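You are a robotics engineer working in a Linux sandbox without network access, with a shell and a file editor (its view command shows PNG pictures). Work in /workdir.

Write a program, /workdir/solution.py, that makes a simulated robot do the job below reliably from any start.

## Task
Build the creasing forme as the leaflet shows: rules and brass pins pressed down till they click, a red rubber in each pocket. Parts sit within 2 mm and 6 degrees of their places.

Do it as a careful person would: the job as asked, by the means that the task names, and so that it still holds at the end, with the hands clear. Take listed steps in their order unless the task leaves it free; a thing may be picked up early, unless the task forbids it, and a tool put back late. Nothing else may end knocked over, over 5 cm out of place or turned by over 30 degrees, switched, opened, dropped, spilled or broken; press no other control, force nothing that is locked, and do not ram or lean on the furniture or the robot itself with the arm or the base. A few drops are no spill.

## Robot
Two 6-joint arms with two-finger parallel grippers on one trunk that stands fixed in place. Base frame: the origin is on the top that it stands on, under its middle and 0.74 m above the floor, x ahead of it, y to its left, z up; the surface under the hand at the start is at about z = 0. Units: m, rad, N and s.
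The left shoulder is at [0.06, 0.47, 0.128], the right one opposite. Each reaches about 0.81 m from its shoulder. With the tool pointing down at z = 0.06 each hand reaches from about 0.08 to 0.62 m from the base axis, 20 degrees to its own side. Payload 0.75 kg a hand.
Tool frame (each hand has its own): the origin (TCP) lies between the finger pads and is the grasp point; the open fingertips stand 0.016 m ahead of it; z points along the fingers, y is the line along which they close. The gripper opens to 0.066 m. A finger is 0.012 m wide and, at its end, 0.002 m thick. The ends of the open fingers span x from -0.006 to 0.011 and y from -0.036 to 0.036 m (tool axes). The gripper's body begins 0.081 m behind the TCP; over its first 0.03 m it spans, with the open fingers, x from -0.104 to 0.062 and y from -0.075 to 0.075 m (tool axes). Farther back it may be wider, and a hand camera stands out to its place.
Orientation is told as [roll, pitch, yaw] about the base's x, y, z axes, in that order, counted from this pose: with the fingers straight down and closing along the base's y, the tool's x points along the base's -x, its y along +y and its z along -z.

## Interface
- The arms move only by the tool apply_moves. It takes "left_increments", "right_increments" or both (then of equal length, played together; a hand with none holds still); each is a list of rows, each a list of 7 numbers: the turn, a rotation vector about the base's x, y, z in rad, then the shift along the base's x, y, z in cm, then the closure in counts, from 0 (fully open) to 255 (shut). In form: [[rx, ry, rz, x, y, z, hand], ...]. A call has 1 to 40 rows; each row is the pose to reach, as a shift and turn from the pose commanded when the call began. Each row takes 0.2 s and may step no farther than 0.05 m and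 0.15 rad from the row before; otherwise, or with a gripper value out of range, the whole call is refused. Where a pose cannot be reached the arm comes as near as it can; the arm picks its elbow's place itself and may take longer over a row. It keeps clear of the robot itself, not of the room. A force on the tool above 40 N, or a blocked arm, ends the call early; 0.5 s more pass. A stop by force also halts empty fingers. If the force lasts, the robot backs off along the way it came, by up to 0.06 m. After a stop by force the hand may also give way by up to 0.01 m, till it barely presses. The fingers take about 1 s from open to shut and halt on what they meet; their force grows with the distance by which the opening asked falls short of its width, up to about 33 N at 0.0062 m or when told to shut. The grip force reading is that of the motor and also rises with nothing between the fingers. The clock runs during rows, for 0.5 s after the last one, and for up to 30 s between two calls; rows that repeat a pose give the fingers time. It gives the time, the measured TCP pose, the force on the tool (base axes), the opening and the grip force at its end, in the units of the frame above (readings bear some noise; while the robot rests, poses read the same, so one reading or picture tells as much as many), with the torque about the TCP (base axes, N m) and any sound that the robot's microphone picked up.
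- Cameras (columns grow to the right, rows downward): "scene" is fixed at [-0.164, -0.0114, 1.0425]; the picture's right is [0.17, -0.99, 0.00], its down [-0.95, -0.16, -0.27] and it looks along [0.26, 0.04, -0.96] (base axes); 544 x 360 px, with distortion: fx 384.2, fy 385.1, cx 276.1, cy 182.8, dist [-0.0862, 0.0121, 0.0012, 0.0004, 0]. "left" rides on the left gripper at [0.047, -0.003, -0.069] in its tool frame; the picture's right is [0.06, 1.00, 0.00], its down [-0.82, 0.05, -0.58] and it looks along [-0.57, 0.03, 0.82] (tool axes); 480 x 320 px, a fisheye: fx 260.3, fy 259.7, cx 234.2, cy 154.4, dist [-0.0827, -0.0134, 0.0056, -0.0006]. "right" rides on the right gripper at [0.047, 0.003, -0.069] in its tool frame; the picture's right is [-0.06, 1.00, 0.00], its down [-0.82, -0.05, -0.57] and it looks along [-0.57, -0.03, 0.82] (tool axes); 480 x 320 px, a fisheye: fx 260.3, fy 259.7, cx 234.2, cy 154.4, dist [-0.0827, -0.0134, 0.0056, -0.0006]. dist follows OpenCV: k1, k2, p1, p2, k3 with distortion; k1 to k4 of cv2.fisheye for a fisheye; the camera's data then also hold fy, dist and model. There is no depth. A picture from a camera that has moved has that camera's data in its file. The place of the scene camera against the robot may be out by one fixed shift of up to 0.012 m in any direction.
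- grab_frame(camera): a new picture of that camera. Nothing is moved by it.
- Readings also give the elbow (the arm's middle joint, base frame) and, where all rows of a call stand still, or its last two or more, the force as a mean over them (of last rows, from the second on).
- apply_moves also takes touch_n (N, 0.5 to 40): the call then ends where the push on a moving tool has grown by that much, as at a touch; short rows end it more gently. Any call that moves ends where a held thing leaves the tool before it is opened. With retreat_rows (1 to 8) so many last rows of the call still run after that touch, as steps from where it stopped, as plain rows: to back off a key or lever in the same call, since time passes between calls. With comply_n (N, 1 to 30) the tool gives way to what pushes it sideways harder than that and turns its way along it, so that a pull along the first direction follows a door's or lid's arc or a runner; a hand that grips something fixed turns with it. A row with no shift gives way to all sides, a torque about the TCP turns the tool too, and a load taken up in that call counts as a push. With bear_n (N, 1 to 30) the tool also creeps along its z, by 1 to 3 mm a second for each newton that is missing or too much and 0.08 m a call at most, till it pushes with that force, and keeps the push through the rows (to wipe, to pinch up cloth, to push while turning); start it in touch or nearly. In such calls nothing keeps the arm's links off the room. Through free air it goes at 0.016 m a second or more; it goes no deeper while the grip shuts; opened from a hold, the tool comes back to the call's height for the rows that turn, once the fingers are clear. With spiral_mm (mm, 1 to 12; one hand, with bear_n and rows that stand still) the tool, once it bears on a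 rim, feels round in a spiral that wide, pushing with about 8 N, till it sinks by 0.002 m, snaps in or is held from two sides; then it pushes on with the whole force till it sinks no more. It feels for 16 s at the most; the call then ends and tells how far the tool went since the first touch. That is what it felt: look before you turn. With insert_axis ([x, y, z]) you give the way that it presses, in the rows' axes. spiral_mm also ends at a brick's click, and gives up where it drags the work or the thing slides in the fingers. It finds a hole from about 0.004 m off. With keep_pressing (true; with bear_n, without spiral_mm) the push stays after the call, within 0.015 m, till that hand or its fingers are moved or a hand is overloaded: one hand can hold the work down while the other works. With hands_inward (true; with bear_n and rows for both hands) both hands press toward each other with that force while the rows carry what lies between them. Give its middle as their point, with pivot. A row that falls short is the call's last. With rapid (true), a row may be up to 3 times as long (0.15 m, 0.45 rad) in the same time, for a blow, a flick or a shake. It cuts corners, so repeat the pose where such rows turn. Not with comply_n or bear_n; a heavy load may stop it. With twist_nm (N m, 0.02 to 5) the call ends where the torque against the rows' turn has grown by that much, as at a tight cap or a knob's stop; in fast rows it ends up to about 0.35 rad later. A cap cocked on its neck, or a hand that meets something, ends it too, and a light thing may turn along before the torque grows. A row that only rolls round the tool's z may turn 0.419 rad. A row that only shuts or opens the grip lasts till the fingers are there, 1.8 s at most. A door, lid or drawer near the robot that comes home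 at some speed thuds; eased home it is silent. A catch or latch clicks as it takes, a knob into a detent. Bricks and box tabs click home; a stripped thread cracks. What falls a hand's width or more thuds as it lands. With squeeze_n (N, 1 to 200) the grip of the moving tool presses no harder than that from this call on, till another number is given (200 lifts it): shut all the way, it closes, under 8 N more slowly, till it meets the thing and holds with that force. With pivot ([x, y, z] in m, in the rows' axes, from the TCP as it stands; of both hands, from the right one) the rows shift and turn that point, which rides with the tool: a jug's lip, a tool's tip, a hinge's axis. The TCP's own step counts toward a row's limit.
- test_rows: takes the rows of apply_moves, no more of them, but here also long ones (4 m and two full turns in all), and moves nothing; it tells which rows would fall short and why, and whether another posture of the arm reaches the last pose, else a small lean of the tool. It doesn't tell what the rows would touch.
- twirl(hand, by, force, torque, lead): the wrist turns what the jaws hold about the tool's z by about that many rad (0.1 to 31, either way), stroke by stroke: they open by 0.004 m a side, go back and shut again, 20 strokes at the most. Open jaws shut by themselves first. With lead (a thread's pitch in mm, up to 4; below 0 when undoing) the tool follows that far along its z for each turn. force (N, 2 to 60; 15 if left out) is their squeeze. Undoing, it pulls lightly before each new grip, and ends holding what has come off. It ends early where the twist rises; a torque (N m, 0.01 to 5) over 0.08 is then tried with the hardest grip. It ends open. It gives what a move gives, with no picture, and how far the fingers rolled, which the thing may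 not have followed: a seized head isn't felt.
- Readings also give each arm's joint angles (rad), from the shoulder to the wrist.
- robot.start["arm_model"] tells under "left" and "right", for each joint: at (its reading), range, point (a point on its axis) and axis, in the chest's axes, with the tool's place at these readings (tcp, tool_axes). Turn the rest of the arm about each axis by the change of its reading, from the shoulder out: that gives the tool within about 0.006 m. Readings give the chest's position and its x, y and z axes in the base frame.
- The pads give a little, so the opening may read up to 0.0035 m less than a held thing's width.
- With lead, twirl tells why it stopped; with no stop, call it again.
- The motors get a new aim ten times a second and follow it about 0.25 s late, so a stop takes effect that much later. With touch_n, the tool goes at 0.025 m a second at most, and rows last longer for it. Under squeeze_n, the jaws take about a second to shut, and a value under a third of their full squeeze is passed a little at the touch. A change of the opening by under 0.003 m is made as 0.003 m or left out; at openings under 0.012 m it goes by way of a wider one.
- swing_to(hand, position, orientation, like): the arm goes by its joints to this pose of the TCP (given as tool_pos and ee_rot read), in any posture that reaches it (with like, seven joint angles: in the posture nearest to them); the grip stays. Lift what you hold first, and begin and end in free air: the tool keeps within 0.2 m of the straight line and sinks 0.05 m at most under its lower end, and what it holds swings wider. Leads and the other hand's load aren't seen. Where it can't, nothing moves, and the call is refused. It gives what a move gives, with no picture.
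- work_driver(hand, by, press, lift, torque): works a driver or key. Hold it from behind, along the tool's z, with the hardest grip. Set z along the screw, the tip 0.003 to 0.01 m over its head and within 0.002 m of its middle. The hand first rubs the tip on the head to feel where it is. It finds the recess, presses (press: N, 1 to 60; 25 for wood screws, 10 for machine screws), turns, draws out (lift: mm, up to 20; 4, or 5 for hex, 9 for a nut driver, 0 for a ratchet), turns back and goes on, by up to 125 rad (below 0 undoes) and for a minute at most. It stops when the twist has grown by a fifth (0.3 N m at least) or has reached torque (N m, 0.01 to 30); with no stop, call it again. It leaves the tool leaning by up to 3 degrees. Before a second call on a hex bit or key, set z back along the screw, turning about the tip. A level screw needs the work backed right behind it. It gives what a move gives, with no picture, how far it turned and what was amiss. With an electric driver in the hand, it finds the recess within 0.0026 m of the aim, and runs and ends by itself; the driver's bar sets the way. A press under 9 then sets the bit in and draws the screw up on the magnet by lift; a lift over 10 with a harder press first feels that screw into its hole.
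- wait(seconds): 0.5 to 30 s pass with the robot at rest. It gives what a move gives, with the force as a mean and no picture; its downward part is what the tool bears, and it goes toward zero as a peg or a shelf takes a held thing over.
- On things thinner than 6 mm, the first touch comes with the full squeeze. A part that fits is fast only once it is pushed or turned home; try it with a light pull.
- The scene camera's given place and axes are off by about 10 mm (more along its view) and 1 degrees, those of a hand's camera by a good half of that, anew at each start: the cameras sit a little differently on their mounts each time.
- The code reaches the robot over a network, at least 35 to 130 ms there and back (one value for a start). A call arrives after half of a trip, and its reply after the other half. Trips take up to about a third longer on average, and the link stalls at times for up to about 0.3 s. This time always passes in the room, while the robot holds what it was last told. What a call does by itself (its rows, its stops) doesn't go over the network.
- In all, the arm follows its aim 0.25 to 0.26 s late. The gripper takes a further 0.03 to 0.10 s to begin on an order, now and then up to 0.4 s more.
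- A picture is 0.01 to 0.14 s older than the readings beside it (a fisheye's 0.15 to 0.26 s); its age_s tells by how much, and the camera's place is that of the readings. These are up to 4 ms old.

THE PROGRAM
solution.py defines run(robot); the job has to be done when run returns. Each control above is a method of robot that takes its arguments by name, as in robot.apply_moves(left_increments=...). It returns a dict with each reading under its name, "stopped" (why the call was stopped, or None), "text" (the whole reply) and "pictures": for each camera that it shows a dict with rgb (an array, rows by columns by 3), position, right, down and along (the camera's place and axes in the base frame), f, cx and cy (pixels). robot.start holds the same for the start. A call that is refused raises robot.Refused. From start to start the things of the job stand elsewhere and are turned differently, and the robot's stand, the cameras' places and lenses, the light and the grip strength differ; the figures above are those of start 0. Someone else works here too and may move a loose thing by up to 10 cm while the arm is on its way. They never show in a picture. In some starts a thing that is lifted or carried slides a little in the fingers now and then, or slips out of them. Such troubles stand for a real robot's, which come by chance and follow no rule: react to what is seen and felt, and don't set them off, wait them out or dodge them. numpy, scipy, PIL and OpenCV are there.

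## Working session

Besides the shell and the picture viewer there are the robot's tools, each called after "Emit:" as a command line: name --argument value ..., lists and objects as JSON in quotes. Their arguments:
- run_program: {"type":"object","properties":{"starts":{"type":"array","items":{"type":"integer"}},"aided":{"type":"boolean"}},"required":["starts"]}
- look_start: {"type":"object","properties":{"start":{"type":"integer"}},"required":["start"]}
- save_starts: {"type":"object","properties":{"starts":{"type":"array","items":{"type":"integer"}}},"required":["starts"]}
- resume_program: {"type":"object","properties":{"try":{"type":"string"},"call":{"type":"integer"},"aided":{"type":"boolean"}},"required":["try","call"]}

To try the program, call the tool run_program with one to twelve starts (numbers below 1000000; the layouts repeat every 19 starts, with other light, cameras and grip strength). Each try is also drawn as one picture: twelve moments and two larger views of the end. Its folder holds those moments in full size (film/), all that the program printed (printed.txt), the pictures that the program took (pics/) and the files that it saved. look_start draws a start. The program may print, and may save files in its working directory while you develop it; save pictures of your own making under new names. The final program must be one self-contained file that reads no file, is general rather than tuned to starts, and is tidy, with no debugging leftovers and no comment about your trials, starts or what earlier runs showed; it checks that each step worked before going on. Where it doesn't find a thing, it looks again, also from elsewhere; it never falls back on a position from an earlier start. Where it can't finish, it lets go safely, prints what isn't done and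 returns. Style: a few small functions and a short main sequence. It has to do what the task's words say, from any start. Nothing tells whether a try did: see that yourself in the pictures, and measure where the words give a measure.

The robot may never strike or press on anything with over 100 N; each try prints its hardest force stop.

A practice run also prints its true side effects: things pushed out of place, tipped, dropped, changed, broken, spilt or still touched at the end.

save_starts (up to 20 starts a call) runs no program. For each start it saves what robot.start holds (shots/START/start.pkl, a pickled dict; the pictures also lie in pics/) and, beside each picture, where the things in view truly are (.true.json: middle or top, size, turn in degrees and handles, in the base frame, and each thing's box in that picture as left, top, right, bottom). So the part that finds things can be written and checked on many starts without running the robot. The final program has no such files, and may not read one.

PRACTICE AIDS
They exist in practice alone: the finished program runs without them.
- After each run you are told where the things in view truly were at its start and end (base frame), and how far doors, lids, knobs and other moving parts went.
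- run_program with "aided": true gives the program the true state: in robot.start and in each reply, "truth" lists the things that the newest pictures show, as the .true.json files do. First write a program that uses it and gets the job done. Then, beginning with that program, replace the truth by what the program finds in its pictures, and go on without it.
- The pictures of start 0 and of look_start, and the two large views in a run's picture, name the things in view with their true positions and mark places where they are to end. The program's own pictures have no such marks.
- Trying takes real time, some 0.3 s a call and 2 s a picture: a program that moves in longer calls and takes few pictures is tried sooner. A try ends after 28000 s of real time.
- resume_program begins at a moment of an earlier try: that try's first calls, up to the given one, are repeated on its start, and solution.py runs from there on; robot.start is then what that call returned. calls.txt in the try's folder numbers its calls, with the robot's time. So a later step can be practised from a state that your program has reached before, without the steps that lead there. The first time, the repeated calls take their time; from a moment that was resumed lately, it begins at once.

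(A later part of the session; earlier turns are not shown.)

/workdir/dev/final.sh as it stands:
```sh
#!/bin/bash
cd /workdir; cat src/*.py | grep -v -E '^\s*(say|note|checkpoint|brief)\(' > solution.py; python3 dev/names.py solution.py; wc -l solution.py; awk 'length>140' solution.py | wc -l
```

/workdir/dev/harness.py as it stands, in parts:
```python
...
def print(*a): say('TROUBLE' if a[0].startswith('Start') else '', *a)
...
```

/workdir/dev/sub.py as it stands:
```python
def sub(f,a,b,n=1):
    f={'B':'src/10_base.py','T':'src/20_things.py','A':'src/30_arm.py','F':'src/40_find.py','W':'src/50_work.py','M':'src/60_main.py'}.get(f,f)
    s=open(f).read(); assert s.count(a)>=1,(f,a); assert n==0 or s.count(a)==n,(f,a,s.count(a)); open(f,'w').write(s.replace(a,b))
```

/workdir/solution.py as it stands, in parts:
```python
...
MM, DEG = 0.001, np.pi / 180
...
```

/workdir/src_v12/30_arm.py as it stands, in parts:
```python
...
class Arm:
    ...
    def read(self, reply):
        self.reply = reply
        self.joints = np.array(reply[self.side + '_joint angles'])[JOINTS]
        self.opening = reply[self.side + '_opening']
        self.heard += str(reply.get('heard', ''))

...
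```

```bash
cd /workdir && python3 - <<'E'
import re,glob,collections
for f in sorted(glob.glob('runs/051_start*/out.txt')):
    L=open(f).read().splitlines(); cur=[]; hdr=''; out=collections.Counter(); fails=collections.Counter(); pl=collections.Counter()
    for l in L:
        m=re.match(r'(long|medium|short|brass|rubber)\b',l)
        if m and '[(' in l: hdr=m.group(1)[0]
        m=re.match(r'\s+pull (\S+) of (\S+) \[(.*?)\]',l)
        if m: cur.append(float(m.group(1)))
        elif cur: out[round(cur[-1])]+=1; cur=[]
        if l.startswith('  failed'): fails[hdr+':'+l[9:36]]+=1
        m=re.match(r'  placed (\d)',l)
        if m: pl[m.group(1)]+=1
    print(f[9:18],dict(out),dict(pl),dict(fails))
E
grep -n "GAVE" -B3 -A3 runs/051_start1915/out.txt | cut -c1-150; grep -h "^survey rack" runs/051*/out.txt | awk '{print $7, $8}' | sort | tr '\n' ';'
```

```text
start1901 {2: 15} {'0': 18, '1': 1, '2': 1} {':that is the other rack': 1, 'm:the corner slid over the se': 1, 'b:the corner does not sink in': 2}
start1903 {2: 17, 3: 1} {'0': 19, '2': 1, '1': 2} {'m:the corner does not sink in': 3, 's:the corner does not sink in': 1, 'r:the rubber was not seen': 1}
start1905 {} {} {':that is the other rack': 1, ':no long rule can be brought': 19}
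start1906 {2: 16} {'0': 18, '4': 1, '1': 1} {':that is the other rack': 1, 'm:the corner slid over the se': 4, 'm:the corner does not sink in': 1}
start1908 {2: 15, 5: 1} {'2': 1, '1': 6, '0': 13} {':that is the other rack': 1, 'l:the corner does not sink in': 2, 'l:the corner slid over the se': 1, 'm:the corner slid over the se': 2, 'm:the corner does not sink in': 1, 's:the corner does not sink in': 1, 'b:the corner does not sink in': 1}
start1910 {2: 16} {'1': 2, '0': 16, '3': 1, '2': 1} {':that is the other rack': 1, ':no board is where one seeme': 1, 'l:the corner slid over the se': 1, 'm:the corner slid over the se': 3, 'm:the corner does not sink in': 1, 's:the corner does not sink in': 1, 's:the corner slid over the se': 1}
start1912 {2: 16, 3: 1} {'0': 18, '1': 2, '2': 2} {'m:the corner does not sink in': 3, 'm:the corner slid over the se': 2, 'b:the corner does not sink in': 1}
start1913 {2: 15, 3: 1} {'0': 17, '2': 2, '1': 1, '3': 1} {'m:the corner slid over the se': 1, 'm:the corner does not sink in': 2, 's:the corner does not sink in': 2, 's:the corner slid over the se': 3}
start1914 {2: 16} {'1': 3, '0': 17, '3': 1} {':that is the other rack': 1, 'l:the corner slid over the se': 1, 'l:the corner does not sink in': 1, 's:the corner slid over the se': 1, 's:the corner does not sink in': 3}
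start1915 {2: 16} {'1': 3, '0': 17, '2': 1} {'l:the corner slid over the se': 1, 'l:the corner does not sink in': 1, 'm:the corner slid over the se': 4, 'm:the corner does not sink in': 2, 's:the corner does not sink in': 3}
start1916 {2: 15} {'0': 17, '2': 1, '3': 1} {':that is the other rack': 1, 'm:the corner slid over the se': 4, 'm:the corner does not sink in': 1}
start1917 {2: 13, 5: 1, 3: 1} {'1': 1, '0': 17, '5': 1} {'l:the corner slid over the se': 1, 'm:the corner slid over the se': 4, 'm:the corner does not sink in': 1}
504-      sight forme 170 0.88 [-0.06 -0.05  0.05  0.39 -0.32 -0.17]
505-    stage [-6.18  2.21 -0.95] low 2.5 medium [0.22, 0.084, 0.032] y-90 t7 [0.017, 0.046] dz20.8
506-  failed the corner does not sink into the seat
507:  GAVE UP at [-70.  47.]
508-      sight forme 305 0.95 [ 0.44 -0.12  0.2  -0.39  0.19  0.94]
509-      sight forme 177 0.84 [ 0.07 -0.   -0.2   0.5  -0.1   0.11]
510-      sight forme 157 0.82 [-0.05 -0.04  0.12 -0.4   0.02 -0.06]
0.03 0.27;0.20 0.19;0.30 0.19;0.50 0.92;0.58 0.94;0.61 0.94;0.65 0.73;0.65 0.94;0.67 0.91;0.67 0.91;0.67 0.94;0.68 0.94;0.68 0.94;0.68 0.94;0.69 0.82;0.69 0.94;0.70 0.94;0.70 0.94;0.72 0.94;0.73 0.91;0.73 0.94;0.74 0.93;0.74 0.94;0.74 0.94;0.76 0.94;0.77 0.94;0.79 0.91;
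```

```bash
cd /workdir && dev/final.sh && awk 'length>140 {print FILENAME": "FNR": "$0}' solution.py; grep -n "truth\|say(\|note(\|show(\|brief\|checkpoint\|open(\|pickle\|print(" solution.py; grep -n "#" solution.py | grep -v "^[0-9]*:# ---"; python3 -m pyflakes solution.py 2>&1 | head; cat dev/names.py
```

```text
undefined set()
unused {'_', 'run'}
1453 solution.py
1
solution.py: 619:     probes = np.array([[[x, y, 0] for y in (-1 * MM, 0, 1 * MM, -width - 5 * MM, width + 5 * MM)] for x in np.linspace(-0.4, 0.4, 9) * length])
1436:            print(f'Starting afresh: {trouble}.')
1453:    print('Not fitted: ' + ', '.join(missing) + '.' if missing else 'The forme is built.')
121:# An edge model is an array of samples: a point, the edge's direction, and the way to its brighter side.
320:# Outer, end and inner edge of a finger (tool frame, y from its pad), each with the way off the finger.
1032:# A part goes in corner first: the corner is swept against the seat's side and then its end, and the part is set upright.
1033:# Each stage leads to a row in so many steps. Its second half is repeated if the corner then stands too high or too deep.
1034:#                       shift (mm)       share of tilt  push (N)         steps  highest
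1035:#                       along across up  roll pitch     along across up
python3.13: No module named pyflakes
"""undefined-name check"""
import ast,sys,builtins
t=ast.parse(open(sys.argv[1]).read()); defined=set(dir(builtins))
for n in ast.walk(t):
    if isinstance(n,(ast.FunctionDef,ast.ClassDef)): defined.add(n.name)
    if isinstance(n,ast.arg): defined.add(n.arg)
    if isinstance(n,ast.Name) and isinstance(n.ctx,ast.Store): defined.add(n.id)
    if isinstance(n,ast.alias): defined.add((n.asname or n.name).split('.')[0])
    if isinstance(n,ast.ExceptHandler) and n.name: defined.add(n.name)
used={n.id for n in ast.walk(t) if isinstance(n,ast.Name) and isinstance(n.ctx,ast.Load)}
print('undefined',used-defined); print('unused',{n for n in defined-used-set(dir(builtins))-{a.attr for a in ast.walk(t) if isinstance(a,ast.Attribute)}})
```

```bash
cd /workdir && PYTHONPATH=dev python3 - <<'E'
from sub import sub
sub('F', '''    probes = np.array([[[x, y, 0] for y in (-1 * MM, 0, 1 * MM, -width - 5 * MM, width + 5 * MM)] for x in np.linspace(-0.4, 0.4, 9) * length])
''', '''    across = -1 * MM, 0, 1 * MM, -width - 5 * MM, width + 5 * MM
    probes = np.array([[[x, y, 0] for y in across] for x in np.linspace(-0.4, 0.4, 9) * length])
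''')
E
dev/final.sh; python3 - <<'E'
import ast
t=ast.parse(open('/workdir/solution.py').read())
for f in ast.walk(t):
    if isinstance(f,ast.FunctionDef):
        st={n.id for n in ast.walk(f) if isinstance(n,ast.Name) and isinstance(n.ctx,ast.Store)}|{a.arg for a in f.args.args}
        ld={n.id for n in ast.walk(f) if isinstance(n,ast.Name) and isinstance(n.ctx,ast.Load)}
        u=st-ld-{'_','self'}
        if u: print(f.name,u)
attrs_s={n.attr for n in ast.walk(t) if isinstance(n,ast.Attribute) and isinstance(n.ctx,ast.Store)}
attrs_l={n.attr for n in ast.walk(t) if isinstance(n,ast.Attribute) and isinstance(n.ctx,ast.Load)}
print('attrs never read',attrs_s-attrs_l)
print(max((f.end_lineno-f.lineno+1,f.name) for f in ast.walk(t) if isinstance(f,ast.FunctionDef)))
E
cp solution.py final_v1.py; rm -rf src_v12; cp -r src src_v12
```

```text
undefined set()
unused {'run', '_'}
1454 solution.py
0
attrs never read set()
(27, 'draw_out')
```

Emit:
run_program --starts '[2280,2281,2282,2283,2284,2285,2286,2287,2289,2291,2292,2298]'

```text
start 2280: the program ran to its end; ended at 1342 s after 1307 calls; force stops 0; side effects: none; picture: runs/052_start2280/film.png
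truly, at the start (base frame, m): ejection rubber middle [0.04, -0.094, 0.009], turned -118.0 degrees; ejection rubber middle [0.039, -0.155, 0.009], turned -115.0 degrees; ejection rubber middle [-0.01, -0.278, 0.009], turned -51.0 degrees; ejection rubber middle [-0.005, -0.334, 0.009], turned -84.0 degrees; long creasing rule middle [0.297, 0.363, 0.022], turned -99.0 degrees; long creasing rule middle [0.292, 0.327, 0.022], turned -99.0 degrees; long creasing rule middle [0.286, 0.291, 0.022], turned -99.0 degrees; long creasing rule middle [0.281, 0.256, 0.022], turned -99.0 degrees; medium creasing rule middle [0.209, -0.238, 0.022], turned -108.0 degrees; medium creasing rule middle [0.243, -0.25, 0.022], turned -108.0 degrees; medium creasing rule middle [0.277, -0.261, 0.022], turned -108.0 degrees; medium creasing rule middle [0.312, -0.272, 0.022], turned -108.0 degrees; short creasing rule middle [0.186, -0.309, 0.022], turned -108.0 degrees; short creasing rule middle [0.22, -0.32, 0.022], turned -108.0 degrees; short creasing rule middle [0.254, -0.331, 0.022], turned -108.0 degrees; short creasing rule middle [0.289, -0.342, 0.022], turned -108.0 degrees
truly, at the end (base frame, m): ejection rubber middle [0.175, -0.07, 0.021], turned -90.0 degrees; ejection rubber middle [0.175, -0.02, 0.021], turned 90.0 degrees; ejection rubber middle [0.175, 0.03, 0.021], turned -90.0 degrees; ejection rubber middle [0.175, 0.08, 0.021], turned 91.0 degrees; long creasing rule middle [0.175, -0.05, 0.017], turned -90.0 degrees; long creasing rule middle [0.175, 0.01, 0.017], turned -90.0 degrees; long creasing rule middle [0.175, 0.05, 0.017], turned -90.0 degrees; long creasing rule middle [0.175, 0.11, 0.017], turned -90.0 degrees; medium creasing rule middle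 [0.09, -0.02, 0.017], turned -90.0 degrees; medium creasing rule middle [0.222, 0.08, 0.017], turned -90.0 degrees; medium creasing rule middle [0.26, 0.08, 0.017], turned -90.0 degrees; medium creasing rule middle [0.128, -0.02, 0.017], turned 90.0 degrees; short creasing rule middle [0.128, 0.03, 0.017], turned -90.0 degrees; short creasing rule middle [0.222, 0.03, 0.017], turned -90.0 degrees; short creasing rule middle [0.222, -0.07, 0.017], turned -90.0 degrees; short creasing rule middle [0.128, -0.07, 0.017], turned -90.0 degrees
Starting afresh: the arm fell short.
The forme is built.

start 2281: the program ran to its end; ended at 1322 s after 1261 calls; force stops 0; side effects: none; picture: runs/052_start2281/film.png
truly, at the start (base frame, m): ejection rubber middle [0.032, -0.115, 0.009], turned -63.0 degrees; ejection rubber middle [0.002, -0.272, 0.009], turned -66.0 degrees; ejection rubber middle [0.073, -0.222, 0.009], turned -53.0 degrees; ejection rubber middle [0.061, -0.329, 0.009], turned -67.0 degrees; long creasing rule middle [0.202, 0.383, 0.022], turned -54.0 degrees; long creasing rule middle [0.223, 0.354, 0.022], turned -54.0 degrees; long creasing rule middle [0.244, 0.325, 0.022], turned -54.0 degrees; long creasing rule middle [0.266, 0.296, 0.022], turned -54.0 degrees; medium creasing rule middle [0.176, -0.31, 0.022], turned -68.0 degrees; medium creasing rule middle [0.209, -0.297, 0.022], turned -68.0 degrees; medium creasing rule middle [0.242, -0.283, 0.022], turned -68.0 degrees; medium creasing rule middle [0.276, -0.27, 0.022], turned -68.0 degrees; short creasing rule middle [0.204, -0.379, 0.022], turned -68.0 degrees; short creasing rule middle [0.237, -0.365, 0.022], turned -68.0 degrees; short creasing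 rule middle [0.27, -0.352, 0.022], turned -68.0 degrees; short creasing rule middle [0.304, -0.338, 0.022], turned -68.0 degrees
truly, at the end (base frame, m): ejection rubber middle [0.175, -0.07, 0.021], turned -90.0 degrees; ejection rubber middle [0.175, 0.03, 0.021], turned -90.0 degrees; ejection rubber middle [0.175, -0.02, 0.021], turned -91.0 degrees; ejection rubber middle [0.175, 0.08, 0.021], turned -90.0 degrees; long creasing rule middle [0.175, 0.11, 0.017], turned -90.0 degrees; long creasing rule middle [0.175, -0.05, 0.017], turned -90.0 degrees; long creasing rule middle [0.175, 0.01, 0.017], turned -90.0 degrees; long creasing rule middle [0.175, 0.05, 0.017], turned -90.0 degrees; medium creasing rule middle [0.09, -0.02, 0.017], turned -90.0 degrees; medium creasing rule middle [0.26, 0.08, 0.017], turned -90.0 degrees; medium creasing rule middle [0.222, 0.08, 0.017], turned -90.0 degrees; medium creasing rule middle [0.128, -0.02, 0.017], turned -90.0 degrees; short creasing rule middle [0.222, -0.07, 0.017], turned -90.0 degrees; short creasing rule middle [0.128, -0.07, 0.017], turned -90.0 degrees; brass lay pin middle [0.087, 0.095, 0.018], turned -80.0 degrees; brass lay pin middle [0.193, -0.109, 0.016], turned 8.0 degrees
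The forme is built.

start 2282: the program ran to its end; ended at 1425 s after 1269 calls; force stops 0; side effects: none; picture: runs/052_start2282/film.png
truly, at the start (base frame, m): ejection rubber middle [0.091, -0.15, 0.009], turned -55.0 degrees; ejection rubber middle [0.017, -0.121, 0.009], turned -69.0 degrees; ejection rubber middle [0.017, -0.198, 0.009], turned -85.0 degrees; ejection rubber middle [0.09, -0.276, 0.009], turned -62.0 degrees; long creasing rule middle [0.169, 0.337, 0.022], turned -65.0 degrees; long creasing rule middle [0.184, 0.305, 0.022], turned -65.0 degrees; long creasing rule middle [0.199, 0.272, 0.022], turned -65.0 degrees; long creasing rule middle [0.214, 0.239, 0.022], turned -65.0 degrees; medium creasing rule middle [0.15, -0.26, 0.022], turned -79.0 degrees; medium creasing rule middle [0.186, -0.253, 0.022], turned -79.0 degrees; medium creasing rule middle [0.221, -0.246, 0.022], turned -79.0 degrees; medium creasing rule middle [0.256, -0.239, 0.022], turned -79.0 degrees; short creasing rule middle [0.165, -0.332, 0.022], turned -79.0 degrees; short creasing rule middle [0.2, -0.325, 0.022], turned -79.0 degrees; short creasing rule middle [0.236, -0.318, 0.022], turned -79.0 degrees; short creasing rule middle [0.271, -0.311, 0.022], turned -79.0 degrees
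truly, at the end (base frame, m): ejection rubber middle [0.175, 0.08, 0.021], turned -90.0 degrees; ejection rubber middle [0.175, -0.02, 0.021], turned -90.0 degrees; ejection rubber middle [0.175, -0.07, 0.021], turned 90.0 degrees; ejection rubber middle [0.175, 0.03, 0.021], turned -90.0 degrees; long creasing rule middle [0.175, -0.05, 0.017], turned -90.0 degrees; long creasing rule middle [0.175, 0.01, 0.017], turned -90.0 degrees; long creasing rule middle [0.175, 0.05, 0.017], turned -90.0 degrees; long creasing rule middle [0.175, 0.11, 0.017], turned -90.0 degrees; medium creasing rule middle [0.09, -0.02, 0.017], turned -90.0 degrees; medium creasing rule middle [0.26, 0.08, 0.017], turned -90.0 degrees; medium creasing rule middle [0.222, 0.08, 0.017], turned -90.0 degrees; medium creasing rule middle [0.128, -0.02, 0.017], turned -90.0 degrees; short creasing rule middle [0.222, 0.03, 0.017], turned -90.0 degrees; short creasing rule middle [0.222, -0.07, 0.017], turned -90.0 degrees; short creasing rule middle [0.128, -0.07, 0.017], turned -90.0 degrees; brass lay pin middle [0.087, 0.095, 0.017], turned -77.0 degrees
The forme is built.

start 2283: the program ran to its end; ended at 1426 s after 1291 calls; force stops 0; side effects: none; picture: runs/052_start2283/film.png
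truly, at the start (base frame, m): ejection rubber middle [0.346, 0.154, 0.009], turned 109.0 degrees; ejection rubber middle [0.243, 0.319, 0.009], turned 96.0 degrees; ejection rubber middle [0.293, 0.278, 0.009], turned 122.0 degrees; ejection rubber middle [0.185, 0.473, 0.009], turned 59.0 degrees; long creasing rule middle [0.105, -0.283, 0.022], turned 58.0 degrees; long creasing rule middle [0.125, -0.252, 0.022], turned 58.0 degrees; long creasing rule middle [0.144, -0.222, 0.022], turned 58.0 degrees; long creasing rule middle [0.163, -0.192, 0.022], turned 58.0 degrees; medium creasing rule middle [0.095, 0.236, 0.022], turned 85.0 degrees; medium creasing rule middle [0.059, 0.239, 0.022], turned 85.0 degrees; medium creasing rule middle [0.023, 0.243, 0.022], turned 85.0 degrees; medium creasing rule middle [-0.013, 0.246, 0.022], turned 85.0 degrees; short creasing rule middle [0.101, 0.31, 0.022], turned 85.0 degrees; short creasing rule middle [0.066, 0.313, 0.022], turned 85.0 degrees; short creasing rule middle [0.03, 0.316, 0.022], turned 85.0 degrees; short creasing rule middle [-0.006, 0.32, 0.022], turned 85.0 degrees
truly, at the end (base frame, m): ejection rubber middle [0.175, -0.03, 0.021], turned 90.0 degrees; ejection rubber middle [0.175, 0.02, 0.021], turned 90.0 degrees; ejection rubber middle [0.175, 0.07, 0.021], turned 90.0 degrees; ejection rubber middle [0.175, 0.12, 0.021], turned 90.0 degrees; long creasing rule middle [0.175, 0.1, 0.017], turned -90.0 degrees; long creasing rule middle [0.175, 0.04, 0.017], turned -90.0 degrees; long creasing rule middle [0.175, 0.0, 0.017], turned -90.0 degrees; long creasing rule middle [0.175, -0.06, 0.017], turned -90.0 degrees; medium creasing rule middle [0.09, -0.03, 0.017], turned 90.0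 degrees; medium creasing rule middle [0.26, 0.07, 0.017], turned 90.0 degrees; medium creasing rule middle [0.222, 0.07, 0.017], turned 90.0 degrees; medium creasing rule middle [0.128, -0.03, 0.017], turned 90.0 degrees; short creasing rule middle [0.222, 0.02, 0.017], turned 90.0 degrees; brass lay pin middle [0.157, 0.159, 0.017], turned 60.0 degrees; brass lay pin middle [0.263, -0.045, 0.017], turned 67.0 degrees; tea tube middle [0.27, -0.761, 0.027], turned 88.0 degrees
Starting afresh: the rubber was not seen.
The forme is built.

start 2284: the program ran to its end; ended at 1871 s after 1878 calls; force stops 0; side effects: none; picture: runs/052_start2284/film.png
truly, at the start (base frame, m): ejection rubber middle [0.033, -0.192, 0.009], turned -88.0 degrees; ejection rubber middle [0.018, -0.126, 0.009], turned -62.0 degrees; ejection rubber middle [-0.014, -0.268, 0.009], turned -74.0 degrees; ejection rubber middle [0.039, -0.286, 0.009], turned -104.0 degrees; long creasing rule middle [0.291, 0.296, 0.022], turned -87.0 degrees; long creasing rule middle [0.293, 0.26, 0.022], turned -87.0 degrees; long creasing rule middle [0.295, 0.224, 0.022], turned -87.0 degrees; long creasing rule middle [0.297, 0.188, 0.022], turned -87.0 degrees; medium creasing rule middle [0.176, -0.223, 0.022], turned -119.0 degrees; medium creasing rule middle [0.207, -0.24, 0.022], turned -119.0 degrees; medium creasing rule middle [0.239, -0.258, 0.022], turned -119.0 degrees; medium creasing rule middle [0.27, -0.275, 0.022], turned -119.0 degrees; short creasing rule middle [0.14, -0.288, 0.022], turned -119.0 degrees; short creasing rule middle [0.171, -0.305, 0.022], turned -119.0 degrees; short creasing rule middle [0.203, -0.322, 0.022], turned -119.0 degrees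; short creasing rule middle [0.234, -0.34, 0.022], turned -119.0 degrees
truly, at the end (base frame, m): ejection rubber middle [0.175, 0.03, 0.021], turned 90.0 degrees; ejection rubber middle [0.175, -0.07, 0.021], turned -90.0 degrees; ejection rubber middle [0.175, -0.02, 0.021], turned 90.0 degrees; ejection rubber middle [0.175, 0.08, 0.021], turned 90.0 degrees; long creasing rule middle [0.175, -0.05, 0.017], turned -90.0 degrees; long creasing rule middle [0.175, 0.11, 0.017], turned 90.0 degrees; long creasing rule middle [0.175, 0.01, 0.017], turned 90.0 degrees; long creasing rule middle [0.175, 0.05, 0.017], turned 90.0 degrees; medium creasing rule middle [0.128, -0.02, 0.017], turned -90.0 degrees; medium creasing rule middle [0.26, 0.08, 0.017], turned -90.0 degrees; medium creasing rule middle [0.222, 0.08, 0.017], turned -90.0 degrees; medium creasing rule middle [0.09, -0.02, 0.017], turned -90.0 degrees; short creasing rule middle [0.222, 0.03, 0.017], turned -90.0 degrees; short creasing rule middle [0.128, 0.03, 0.017], turned -91.0 degrees; short creasing rule middle [0.128, -0.07, 0.017], turned -90.0 degrees; short creasing rule middle [0.222, -0.07, 0.017], turned -90.0 degrees
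The forme is built.

start 2285: the program ran to its end; ended at 2137 s after 1841 calls; force stops 1, the hardest at 40 N; side effects: none; picture: runs/052_start2285/film.png
truly, at the start (base frame, m): ejection rubber middle [0.562, 0.158, 0.009], turned 129.0 degrees; ejection rubber middle [0.562, 0.217, 0.009], turned 102.0 degrees; ejection rubber middle [0.598, 0.274, 0.009], turned 126.0 degrees; ejection rubber middle [0.541, 0.373, 0.009], turned 103.0 degrees; long creasing rule middle [0.36, -0.373, 0.022], turned 72.0 degrees; long creasing rule middle [0.371, -0.338, 0.022], turned 72.0 degrees; long creasing rule middle [0.382, -0.304, 0.022], turned 72.0 degrees; long creasing rule middle [0.393, -0.27, 0.022], turned 72.0 degrees; medium creasing rule middle [0.455, 0.27, 0.022], turned 89.0 degrees; medium creasing rule middle [0.419, 0.27, 0.022], turned 89.0 degrees; medium creasing rule middle [0.383, 0.271, 0.022], turned 89.0 degrees; medium creasing rule middle [0.347, 0.272, 0.022], turned 89.0 degrees; short creasing rule middle [0.457, 0.344, 0.022], turned 89.0 degrees; short creasing rule middle [0.421, 0.344, 0.022], turned 89.0 degrees; short creasing rule middle [0.385, 0.345, 0.022], turned 89.0 degrees; short creasing rule middle [0.349, 0.346, 0.022], turned 89.0 degrees
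truly, at the end (base frame, m): ejection rubber middle [0.425, 0.07, 0.021], turned 90.0 degrees; ejection rubber middle [0.425, -0.03, 0.021], turned 90.0 degrees; ejection rubber middle [0.425, 0.02, 0.021], turned 92.0 degrees; ejection rubber middle [0.425, -0.08, 0.021], turned 90.0 degrees; long creasing rule middle [0.425, 0.05, 0.017], turned -90.0 degrees; long creasing rule middle [0.425, -0.01, 0.017], turned -90.0 degrees; long creasing rule middle [0.425, -0.05, 0.017], turned 90.0 degrees; long creasing rule middle [0.425, -0.11, 0.017], turned 90.0 degrees; medium creasing rule middle [0.378, -0.08, 0.017], turned 90.0 degrees; medium creasing rule middle [0.472, 0.02, 0.017], turned 90.0 degrees; medium creasing rule middle [0.51, 0.02, 0.017], turned -90.0 degrees; medium creasing rule middle [0.34, -0.08, 0.017], turned 90.0 degrees; short creasing rule middle [0.378, -0.03, 0.017], turned 90.0 degrees; short creasing rule middle [0.378, 0.07, 0.017], turned 90.0 degrees; short creasing rule middle [0.472, 0.07, 0.017], turned 90.0 degrees; short creasing rule middle [0.472, -0.03, 0.017], turned 91.0 degrees
Starting afresh: the brass pin was not gripped.
Starting afresh: stopped in row 5 (right hand): the force on the tool passed its limit at 40 N (the readings are from after the stop); the commanded pose is now the measured one.
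Starting afresh: the brass pin was not gripped.
Starting afresh: the brass pin was not gripped.
Starting afresh: the brass pin was not gripped.
Starting afresh: the brass pin was not gripped.
Starting afresh: the brass pin was not gripped.
Starting afresh: the brass pin was not gripped.
Starting afresh: the brass pin was not gripped.
Starting afresh: the brass pin was not gripped.
Starting afresh: the brass pin was not gripped.
Starting afresh: the brass pin was not gripped.
Starting afresh: the brass pin was not gripped.
Starting afresh: the brass pin was not gripped.
Starting afresh: the brass pin was not gripped.
Starting afresh: the brass pin was not gripped.
Not fitted: brass pin, brass pin.

start 2286: the program ran to its end; ended at 1424 s after 1276 calls; force stops 0; side effects: none; picture: runs/052_start2286/film.png
truly, at the start (base frame, m): ejection rubber middle [0.067, -0.202, 0.009], turned -47.0 degrees; ejection rubber middle [0.097, -0.158, 0.009], turned -113.0 degrees; ejection rubber middle [0.008, -0.242, 0.009], turned -37.0 degrees; ejection rubber middle [0.093, -0.26, 0.009], turned -103.0 degrees; long creasing rule middle [0.222, 0.39, 0.022], turned -76.0 degrees; long creasing rule middle [0.231, 0.355, 0.022], turned -76.0 degrees; long creasing rule middle [0.239, 0.32, 0.022], turned -76.0 degrees; long creasing rule middle [0.248, 0.285, 0.022], turned -76.0 degrees; medium creasing rule middle [0.211, -0.226, 0.022], turned -105.0 degrees; medium creasing rule middle [0.245, -0.235, 0.022], turned -105.0 degrees; medium creasing rule middle [0.28, -0.245, 0.022], turned -105.0 degrees; medium creasing rule middle [0.315, -0.254, 0.022], turned -105.0 degrees; short creasing rule middle [0.191, -0.298, 0.022], turned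 -105.0 degrees; short creasing rule middle [0.226, -0.307, 0.022], turned -105.0 degrees; short creasing rule middle [0.261, -0.316, 0.022], turned -105.0 degrees; short creasing rule middle [0.296, -0.326, 0.022], turned -105.0 degrees
truly, at the end (base frame, m): ejection rubber middle [0.175, -0.02, 0.021], turned -90.0 degrees; ejection rubber middle [0.175, 0.03, 0.021], turned 90.0 degrees; ejection rubber middle [0.175, -0.07, 0.021], turned -90.0 degrees; ejection rubber middle [0.175, 0.08, 0.021], turned -90.0 degrees; long creasing rule middle [0.175, -0.05, 0.017], turned -90.0 degrees; long creasing rule middle [0.175, 0.01, 0.017], turned -90.0 degrees; long creasing rule middle [0.175, 0.05, 0.017], turned -90.0 degrees; long creasing rule middle [0.175, 0.11, 0.017], turned -90.0 degrees; medium creasing rule middle [0.222, 0.08, 0.017], turned -90.0 degrees; medium creasing rule middle [0.09, -0.02, 0.017], turned -90.0 degrees; medium creasing rule middle [0.26, 0.08, 0.017], turned -90.0 degrees; medium creasing rule middle [0.128, -0.02, 0.017], turned 90.0 degrees; short creasing rule middle [0.222, -0.07, 0.017], turned -90.0 degrees; short creasing rule middle [0.128, -0.07, 0.017], turned -90.0 degrees; short creasing rule middle [0.222, 0.03, 0.017], turned -90.0 degrees; short creasing rule middle [0.128, 0.03, 0.017], turned -90.0 degrees
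Starting afresh: the rubber was not seen.
The forme is built.

start 2287: the program ran to its end; ended at 1320 s after 1179 calls; force stops 0; side effects: none; picture: runs/052_start2287/film.png
truly, at the start (base frame, m): ejection rubber middle [0.068, -0.207, 0.009], turned -115.0 degrees; ejection rubber middle [0.007, -0.247, 0.009], turned -67.0 degrees; ejection rubber middle [0.019, -0.319, 0.009], turned -107.0 degrees; ejection rubber middle [0.136, -0.281, 0.009], turned -110.0 degrees; long creasing rule middle [0.265, 0.387, 0.022], turned -76.0 degrees; long creasing rule middle [0.274, 0.352, 0.022], turned -76.0 degrees; long creasing rule middle [0.282, 0.317, 0.022], turned -76.0 degrees; long creasing rule middle [0.291, 0.282, 0.022], turned -76.0 degrees; medium creasing rule middle [0.196, -0.257, 0.022], turned -88.0 degrees; medium creasing rule middle [0.232, -0.256, 0.022], turned -88.0 degrees; medium creasing rule middle [0.268, -0.254, 0.022], turned -88.0 degrees; medium creasing rule middle [0.304, -0.253, 0.022], turned -88.0 degrees; short creasing rule middle [0.199, -0.331, 0.022], turned -88.0 degrees; short creasing rule middle [0.235, -0.33, 0.022], turned -88.0 degrees; short creasing rule middle [0.271, -0.328, 0.022], turned -88.0 degrees; short creasing rule middle [0.307, -0.327, 0.022], turned -88.0 degrees
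truly, at the end (base frame, m): ejection rubber middle [0.175, 0.03, 0.021], turned 90.0 degrees; ejection rubber middle [0.175, -0.02, 0.021], turned -90.0 degrees; ejection rubber middle [0.175, -0.07, 0.021], turned -90.0 degrees; ejection rubber middle [0.175, 0.08, 0.021], turned 90.0 degrees; long creasing rule middle [0.175, 0.01, 0.017], turned -90.0 degrees; long creasing rule middle [0.175, 0.05, 0.017], turned -90.0 degrees; long creasing rule middle [0.175, -0.05, 0.017], turned -90.0 degrees; long creasing rule middle [0.175, 0.11, 0.017], turned 90.0 degrees; medium creasing rule middle [0.09, -0.02, 0.017], turned -90.0 degrees; medium creasing rule middle [0.26, 0.08, 0.017], turned -90.0 degrees; medium creasing rule middle [0.222, 0.08, 0.017], turned -90.0 degrees; medium creasing rule middle [0.128, -0.02, 0.017], turned 90.0 degrees; short creasing rule middle [0.128, 0.03, 0.017], turned -90.0 degrees; short creasing rule middle [0.128, -0.07, 0.017], turned -90.0 degrees; short creasing rule middle [0.222, -0.07, 0.017], turned -90.0 degrees; short creasing rule middle [0.222, 0.03, 0.017], turned -90.0 degrees
The forme is built.

start 2289: the program ran to its end; ended at 1365 s after 1203 calls; force stops 0; side effects: none; picture: runs/052_start2289/film.png
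truly, at the start (base frame, m): ejection rubber middle [0.01, -0.209, 0.009], turned -45.0 degrees; ejection rubber middle [0.002, -0.273, 0.009], turned -115.0 degrees; ejection rubber middle [0.082, -0.282, 0.009], turned -68.0 degrees; ejection rubber middle [0.067, -0.353, 0.009], turned -113.0 degrees; long creasing rule middle [0.29, 0.354, 0.022], turned -116.0 degrees; long creasing rule middle [0.275, 0.322, 0.022], turned -116.0 degrees; long creasing rule middle [0.259, 0.289, 0.022], turned -116.0 degrees; long creasing rule middle [0.244, 0.257, 0.022], turned -116.0 degrees; medium creasing rule middle [0.154, -0.224, 0.022], turned -98.0 degrees; medium creasing rule middle [0.19, -0.229, 0.022], turned -98.0 degrees; medium creasing rule middle [0.226, -0.234, 0.022], turned -98.0 degrees; medium creasing rule middle [0.261, -0.239, 0.022], turned -98.0 degrees; short creasing rule middle [0.18, -0.302, 0.022], turned -98.0 degrees; short creasing rule middle [0.216, -0.307, 0.022], turned -98.0 degrees; short creasing rule middle [0.251, -0.312, 0.022], turned -98.0 degrees; brass lay pin middle [0.217, 0.379, 0.022], turned -116.0 degrees
truly, at the end (base frame, m): ejection rubber middle [0.175, -0.02, 0.021], turned -90.0 degrees; ejection rubber middle [0.175, -0.07, 0.021], turned 90.0 degrees; ejection rubber middle [0.175, 0.08, 0.021], turned -89.0 degrees; ejection rubber middle [0.175, 0.03, 0.021], turned 90.0 degrees; long creasing rule middle [0.175, -0.05, 0.017], turned -90.0 degrees; long creasing rule middle [0.175, 0.05, 0.017], turned -90.0 degrees; long creasing rule middle [0.175, 0.11, 0.017], turned -90.0 degrees; long creasing rule middle [0.175, 0.01, 0.017], turned -90.0 degrees; medium creasing rule middle [0.26, 0.08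, 0.017], turned -90.0 degrees; medium creasing rule middle [0.222, 0.08, 0.017], turned -90.0 degrees; medium creasing rule middle [0.09, -0.02, 0.017], turned -90.0 degrees; medium creasing rule middle [0.128, -0.02, 0.017], turned -90.0 degrees; short creasing rule middle [0.222, -0.07, 0.017], turned -90.0 degrees; short creasing rule middle [0.128, -0.07, 0.017], turned -90.0 degrees; brass lay pin middle [0.087, 0.095, 0.017], turned -170.0 degrees; brass lay pin middle [0.193, -0.109, 0.017], turned -67.0 degrees
The forme is built.

start 2291: the program ran to its end; ended at 1458 s after 1406 calls; force stops 0; side effects: none; picture: runs/052_start2291/film.png
truly, at the start (base frame, m): ejection rubber middle [0.101, -0.204, 0.009], turned -60.0 degrees; ejection rubber middle [0.159, -0.235, 0.009], turned -128.0 degrees; ejection rubber middle [0.135, -0.281, 0.009], turned -47.0 degrees; ejection rubber middle [0.075, -0.255, 0.009], turned -57.0 degrees; long creasing rule middle [0.249, 0.337, 0.022], turned -50.0 degrees; long creasing rule middle [0.272, 0.31, 0.022], turned -50.0 degrees; long creasing rule middle [0.295, 0.282, 0.022], turned -50.0 degrees; long creasing rule middle [0.318, 0.255, 0.022], turned -50.0 degrees; medium creasing rule middle [0.24, -0.216, 0.022], turned -92.0 degrees; medium creasing rule middle [0.276, -0.217, 0.022], turned -92.0 degrees; medium creasing rule middle [0.312, -0.218, 0.022], turned -92.0 degrees; medium creasing rule middle [0.348, -0.219, 0.022], turned -92.0 degrees; short creasing rule middle [0.237, -0.289, 0.022], turned -92.0 degrees; short creasing rule middle [0.273, -0.291, 0.022], turned -92.0 degrees; short creasing rule middle [0.309, -0.292, 0.022], turned -92.0 degrees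; short creasing rule middle [0.345, -0.293, 0.022], turned -92.0 degrees
truly, at the end (base frame, m): ejection rubber middle [0.175, -0.07, 0.021], turned -90.0 degrees; ejection rubber middle [0.175, 0.03, 0.021], turned 90.0 degrees; ejection rubber middle [0.175, 0.08, 0.021], turned -90.0 degrees; ejection rubber middle [0.175, -0.02, 0.021], turned -90.0 degrees; long creasing rule middle [0.175, -0.05, 0.017], turned -90.0 degrees; long creasing rule middle [0.175, 0.01, 0.017], turned -90.0 degrees; long creasing rule middle [0.175, 0.05, 0.017], turned -90.0 degrees; long creasing rule middle [0.175, 0.11, 0.017], turned 90.0 degrees; medium creasing rule middle [0.26, 0.08, 0.017], turned -90.0 degrees; medium creasing rule middle [0.222, 0.08, 0.017], turned -90.0 degrees; medium creasing rule middle [0.09, -0.02, 0.017], turned -90.0 degrees; medium creasing rule middle [0.128, -0.02, 0.017], turned -90.0 degrees; short creasing rule middle [0.222, 0.03, 0.017], turned -90.0 degrees; short creasing rule middle [0.222, -0.07, 0.017], turned -90.0 degrees; short creasing rule middle [0.128, 0.03, 0.017], turned 90.0 degrees; short creasing rule middle [0.128, -0.07, 0.017], turned 90.0 degrees
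The forme is built.

start 2292: the program ran to its end; ended at 1409 s after 1359 calls; force stops 0; side effects: none; picture: runs/052_start2292/film.png
truly, at the start (base frame, m): ejection rubber middle [0.163, 0.119, 0.009], turned 95.0 degrees; ejection rubber middle [0.346, 0.098, 0.009], turned 52.0 degrees; ejection rubber middle [0.252, 0.139, 0.009], turned 140.0 degrees; ejection rubber middle [0.318, 0.321, 0.009], turned 100.0 degrees; long creasing rule middle [0.206, -0.371, 0.022], turned 98.0 degrees; long creasing rule middle [0.201, -0.335, 0.022], turned 98.0 degrees; long creasing rule middle [0.196, -0.3, 0.022], turned 98.0 degrees; long creasing rule middle [0.191, -0.264, 0.022], turned 98.0 degrees; medium creasing rule middle [0.194, 0.255, 0.022], turned 108.0 degrees; medium creasing rule middle [0.16, 0.244, 0.022], turned 108.0 degrees; medium creasing rule middle [0.126, 0.233, 0.022], turned 108.0 degrees; medium creasing rule middle [0.091, 0.222, 0.022], turned 108.0 degrees; short creasing rule middle [0.172, 0.326, 0.022], turned 108.0 degrees; short creasing rule middle [0.138, 0.315, 0.022], turned 108.0 degrees; short creasing rule middle [0.103, 0.304, 0.022], turned 108.0 degrees; short creasing rule middle [0.069, 0.293, 0.022], turned 108.0 degrees
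truly, at the end (base frame, m): ejection rubber middle [0.175, -0.13, 0.021], turned 90.0 degrees; ejection rubber middle [0.175, 0.02, 0.021], turned 90.0 degrees; ejection rubber middle [0.175, -0.03, 0.021], turned -90.0 degrees; ejection rubber middle [0.175, -0.08, 0.021], turned 90.0 degrees; long creasing rule middle [0.175, -0.16, 0.017], turned 90.0 degrees; long creasing rule middle [0.175, 0.0, 0.017], turned 90.0 degrees; long creasing rule middle [0.175, -0.06, 0.017], turned 90.0 degrees; long creasing rule middle [0.175, -0.1, 0.017], turned 90.0 degrees; medium creasing rule middle [0.128, -0.13, 0.017], turned 90.0 degrees; medium creasing rule middle [0.222, -0.03, 0.017], turned 90.0 degrees; medium creasing rule middle [0.26, -0.03, 0.017], turned 90.0 degrees; medium creasing rule middle [0.09, -0.13, 0.017], turned 90.0 degrees; short creasing rule middle [0.222, -0.08, 0.017], turned 90.0 degrees; short creasing rule middle [0.222, 0.02, 0.017], turned 90.0 degrees; brass lay pin middle [0.263, 0.04, 0.017], turned 133.0 degrees; brass lay pin middle [0.263, -0.145, 0.017], turned 116.0 degrees
The forme is built.

start 2298: the program ran to its end; ended at 1365 s after 1301 calls; force stops 0; side effects: none; picture: runs/052_start2298/film.png
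truly, at the start (base frame, m): ejection rubber middle [0.135, -0.275, 0.009], turned -93.0 degrees; ejection rubber middle [0.132, -0.324, 0.009], turned -87.0 degrees; ejection rubber middle [0.091, -0.267, 0.009], turned -89.0 degrees; long creasing rule middle [0.15, 0.318, 0.022], turned -95.0 degrees; long creasing rule middle [0.147, 0.282, 0.022], turned -95.0 degrees; long creasing rule middle [0.143, 0.247, 0.022], turned -95.0 degrees; long creasing rule middle [0.14, 0.211, 0.022], turned -95.0 degrees; medium creasing rule middle [0.208, -0.27, 0.022], turned -86.0 degrees; medium creasing rule middle [0.244, -0.268, 0.022], turned -86.0 degrees; medium creasing rule middle [0.28, -0.265, 0.022], turned -86.0 degrees; medium creasing rule middle [0.316, -0.262, 0.022], turned -86.0 degrees; short creasing rule middle [0.214, -0.344, 0.022], turned -86.0 degrees; short creasing rule middle [0.249, -0.342, 0.022], turned -86.0 degrees; short creasing rule middle [0.285, -0.339, 0.022], turned -86.0 degrees; short creasing rule middle [0.321, -0.336, 0.022], turned -86.0 degrees; brass lay pin middle [0.072, 0.316, 0.022], turned -95.0 degrees
truly, at the end (base frame, m): ejection rubber middle [0.175, -0.07, 0.021], turned -90.0 degrees; ejection rubber middle [0.175, -0.02, 0.021], turned -90.0 degrees; ejection rubber middle [0.175, 0.03, 0.021], turned -90.0 degrees; ejection rubber middle [0.175, 0.08, 0.021], turned -90.0 degrees; long creasing rule middle [0.175, -0.05, 0.017], turned -90.0 degrees; long creasing rule middle [0.175, 0.01, 0.017], turned -90.0 degrees; long creasing rule middle [0.175, 0.05, 0.017], turned -90.0 degrees; long creasing rule middle [0.175, 0.11, 0.017], turned -90.0 degrees; medium creasing rule middle [0.09, -0.02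, 0.017], turned -90.0 degrees; medium creasing rule middle [0.26, 0.08, 0.017], turned -90.0 degrees; medium creasing rule middle [0.222, 0.08, 0.017], turned -90.0 degrees; medium creasing rule middle [0.128, -0.02, 0.017], turned 90.0 degrees; short creasing rule middle [0.128, -0.07, 0.017], turned -91.0 degrees; short creasing rule middle [0.128, 0.03, 0.017], turned -90.0 degrees; short creasing rule middle [0.222, -0.07, 0.017], turned -90.0 degrees; brass lay pin middle [0.087, 0.095, 0.017], turned -96.0 degrees
The forme is built.
```

```bash
cd /workdir && cmp solution.py final_v1.py && ls runs/052_start2285 runs/052_start2285/film && ls runs/052_start2285/pics | wc -l && tail -3 runs/052_start2285/calls.txt && python3 -c "
import cv2;print(cv2.imread('runs/052_start2285/film.png').shape)"
```

```text
runs/052_start2285:
calls.txt
film
film.png
pics
printed.txt
solution.py

runs/052_start2285/film:
00_0s.png
01_101s.png
02_215s.png
03_407s.png
04_767s.png
05_1050s.png
06_1224s.png
07_1597s.png
08_1873s.png
09_1981s.png
10_2059s.png
11_2137s.png
1422
1838 2132.8 s apply_moves
1839 2134.7 s apply_moves
1840 2137.1 s apply_moves
(1000, 1280, 3)
```

View /workdir/runs/052_start2285/film.png

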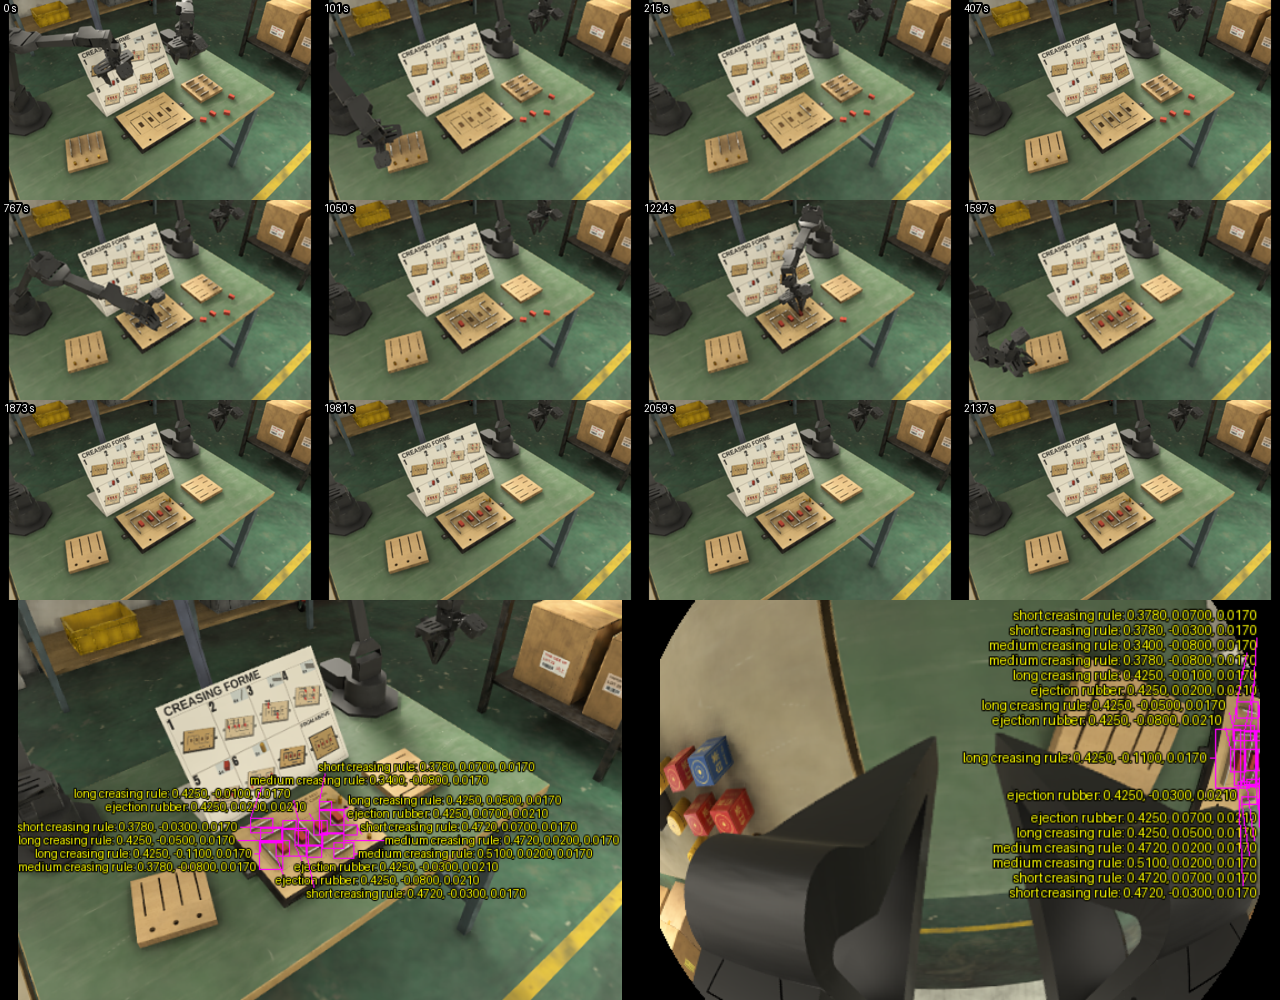

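```bash
cd /workdir/runs/052_start2285 && python3 - <<'E'
import cv2,numpy as np,glob,re
T={int(l.split()[0]):float(l.split()[1]) for l in open('calls.txt') if l.strip()}
F=sorted((int(re.match(r'pics/(\d+)',f).group(1)),f) for f in glob.glob('pics/*.png'))
print(F[-1], len(T))
seq=[(n,f[5:-4],T.get(n-1,0)) for n,f in F if T.get(n-1,0)>1380]
last=None; out=[]
for n,f,t in seq:
    s=f.split('_')[1]
    if s!=last or s=='scene': out.append(f'{f}@{t:.0f}')
    last=s
print(len(seq),' '.join(out))
a=cv2.imread('film/11_2137s.png'); b=cv2.imread('film/08_1873s.png'); print(a.shape)
h,w=a.shape[:2]
crop=lambda i:cv2.resize(i[int(.4*h):int(.92*h),int(.12*w):int(.75*w)],None,fx=1.6,fy=1.6,interpolation=cv2.INTER_CUBIC)
cv2.imwrite('/tmp/v.png',np.vstack([crop(cv2.imread('film/07_1597s.png')),crop(a)]))
E
```

```text
(1895, 'pics/1895_right.png') 1840
229 1251_right@1381 1259_left@1388 1375_right@1504 1677_scene@1861 1679_right@1863 1693_scene@1890 1695_right@1892 1710_scene@1919 1712_right@1922 1725_scene@1947 1727_right@1948 1743_scene@1976 1745_right@1981 1758_scene@2002 1760_right@2008 1773_scene@2028 1775_right@2031 1789_scene@2055 1791_right@2059 1804_scene@2081 1806_right@2085 1819_scene@2105 1821_right@2106 1835_scene@2129 1837_right@2130
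(400, 640, 3)
```

View /tmp/v.png

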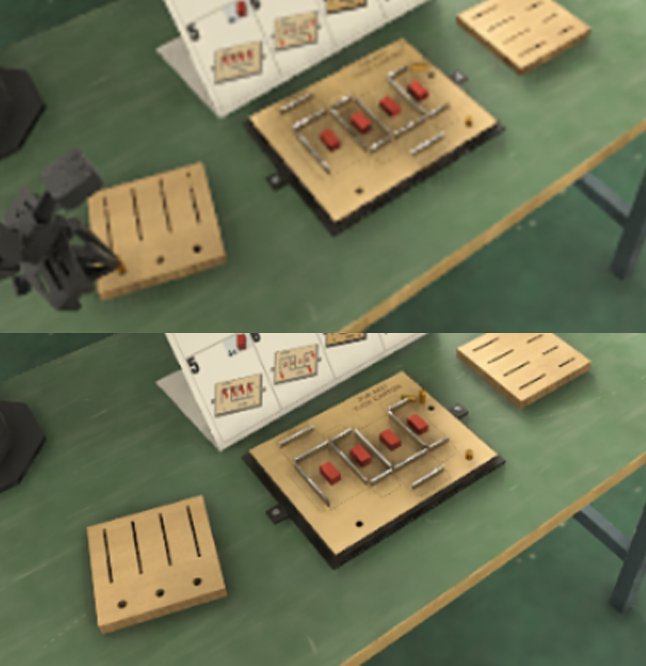

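```bash
cd /workdir/runs/052_start2285 && python3 - <<'E'
import cv2,numpy as np,glob,re
F=sorted((int(re.match(r'pics/(\d+)',f).group(1)),f) for f in glob.glob('pics/*_right.png'))
F=[x for x in F if 1375<=x[0]<1677]
print(len(F),[n for n,_ in F])
tiles=[]
for n,f in F[:56]:
    i=cv2.imread(f)[70:210,165:325].copy(); cv2.putText(i,str(n),(2,12),0,.45,(255,255,255),1); tiles.append(i)
while len(tiles)%8: tiles.append(tiles[0]*0)
cv2.imwrite('/tmp/v.png',np.vstack([np.hstack(tiles[k:k+8]) for k in range(0,len(tiles),8)]))
E
```

```text
117 [1375, 1377, 1379, 1381, 1383, 1389, 1391, 1393, 1396, 1399, 1401, 1403, 1405, 1407, 1409, 1411, 1413, 1415, 1417, 1420, 1422, 1424, 1426, 1429, 1432, 1434, 1436, 1438, 1441, 1444, 1448, 1450, 1452, 1456, 1458, 1461, 1464, 1468, 1470, 1472, 1474, 1477, 1480, 1482, 1484, 1486, 1489, 1494, 1496, 1498, 1500, 1502, 1504, 1510, 1512, 1514, 1516, 1523, 1525, 1527, 1529, 1532, 1535, 1543, 1545, 1547, 1549, 1552, 1555, 1557, 1559, 1561, 1563, 1565, 1567, 1569, 1577, 1579, 1581, 1583, 1585, 1590, 1592, 1594, 1596, 1599, 1603, 1605, 1607, 1609, 1611, 1613, 1615, 1617, 1619, 1622, 1624, 1626, 1629, 1632, 1634, 1636, 1638, 1640, 1642, 1644, 1647, 1649, 1651, 1653, 1656, 1659, 1661, 1663, 1665, 1668, 1673]
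```

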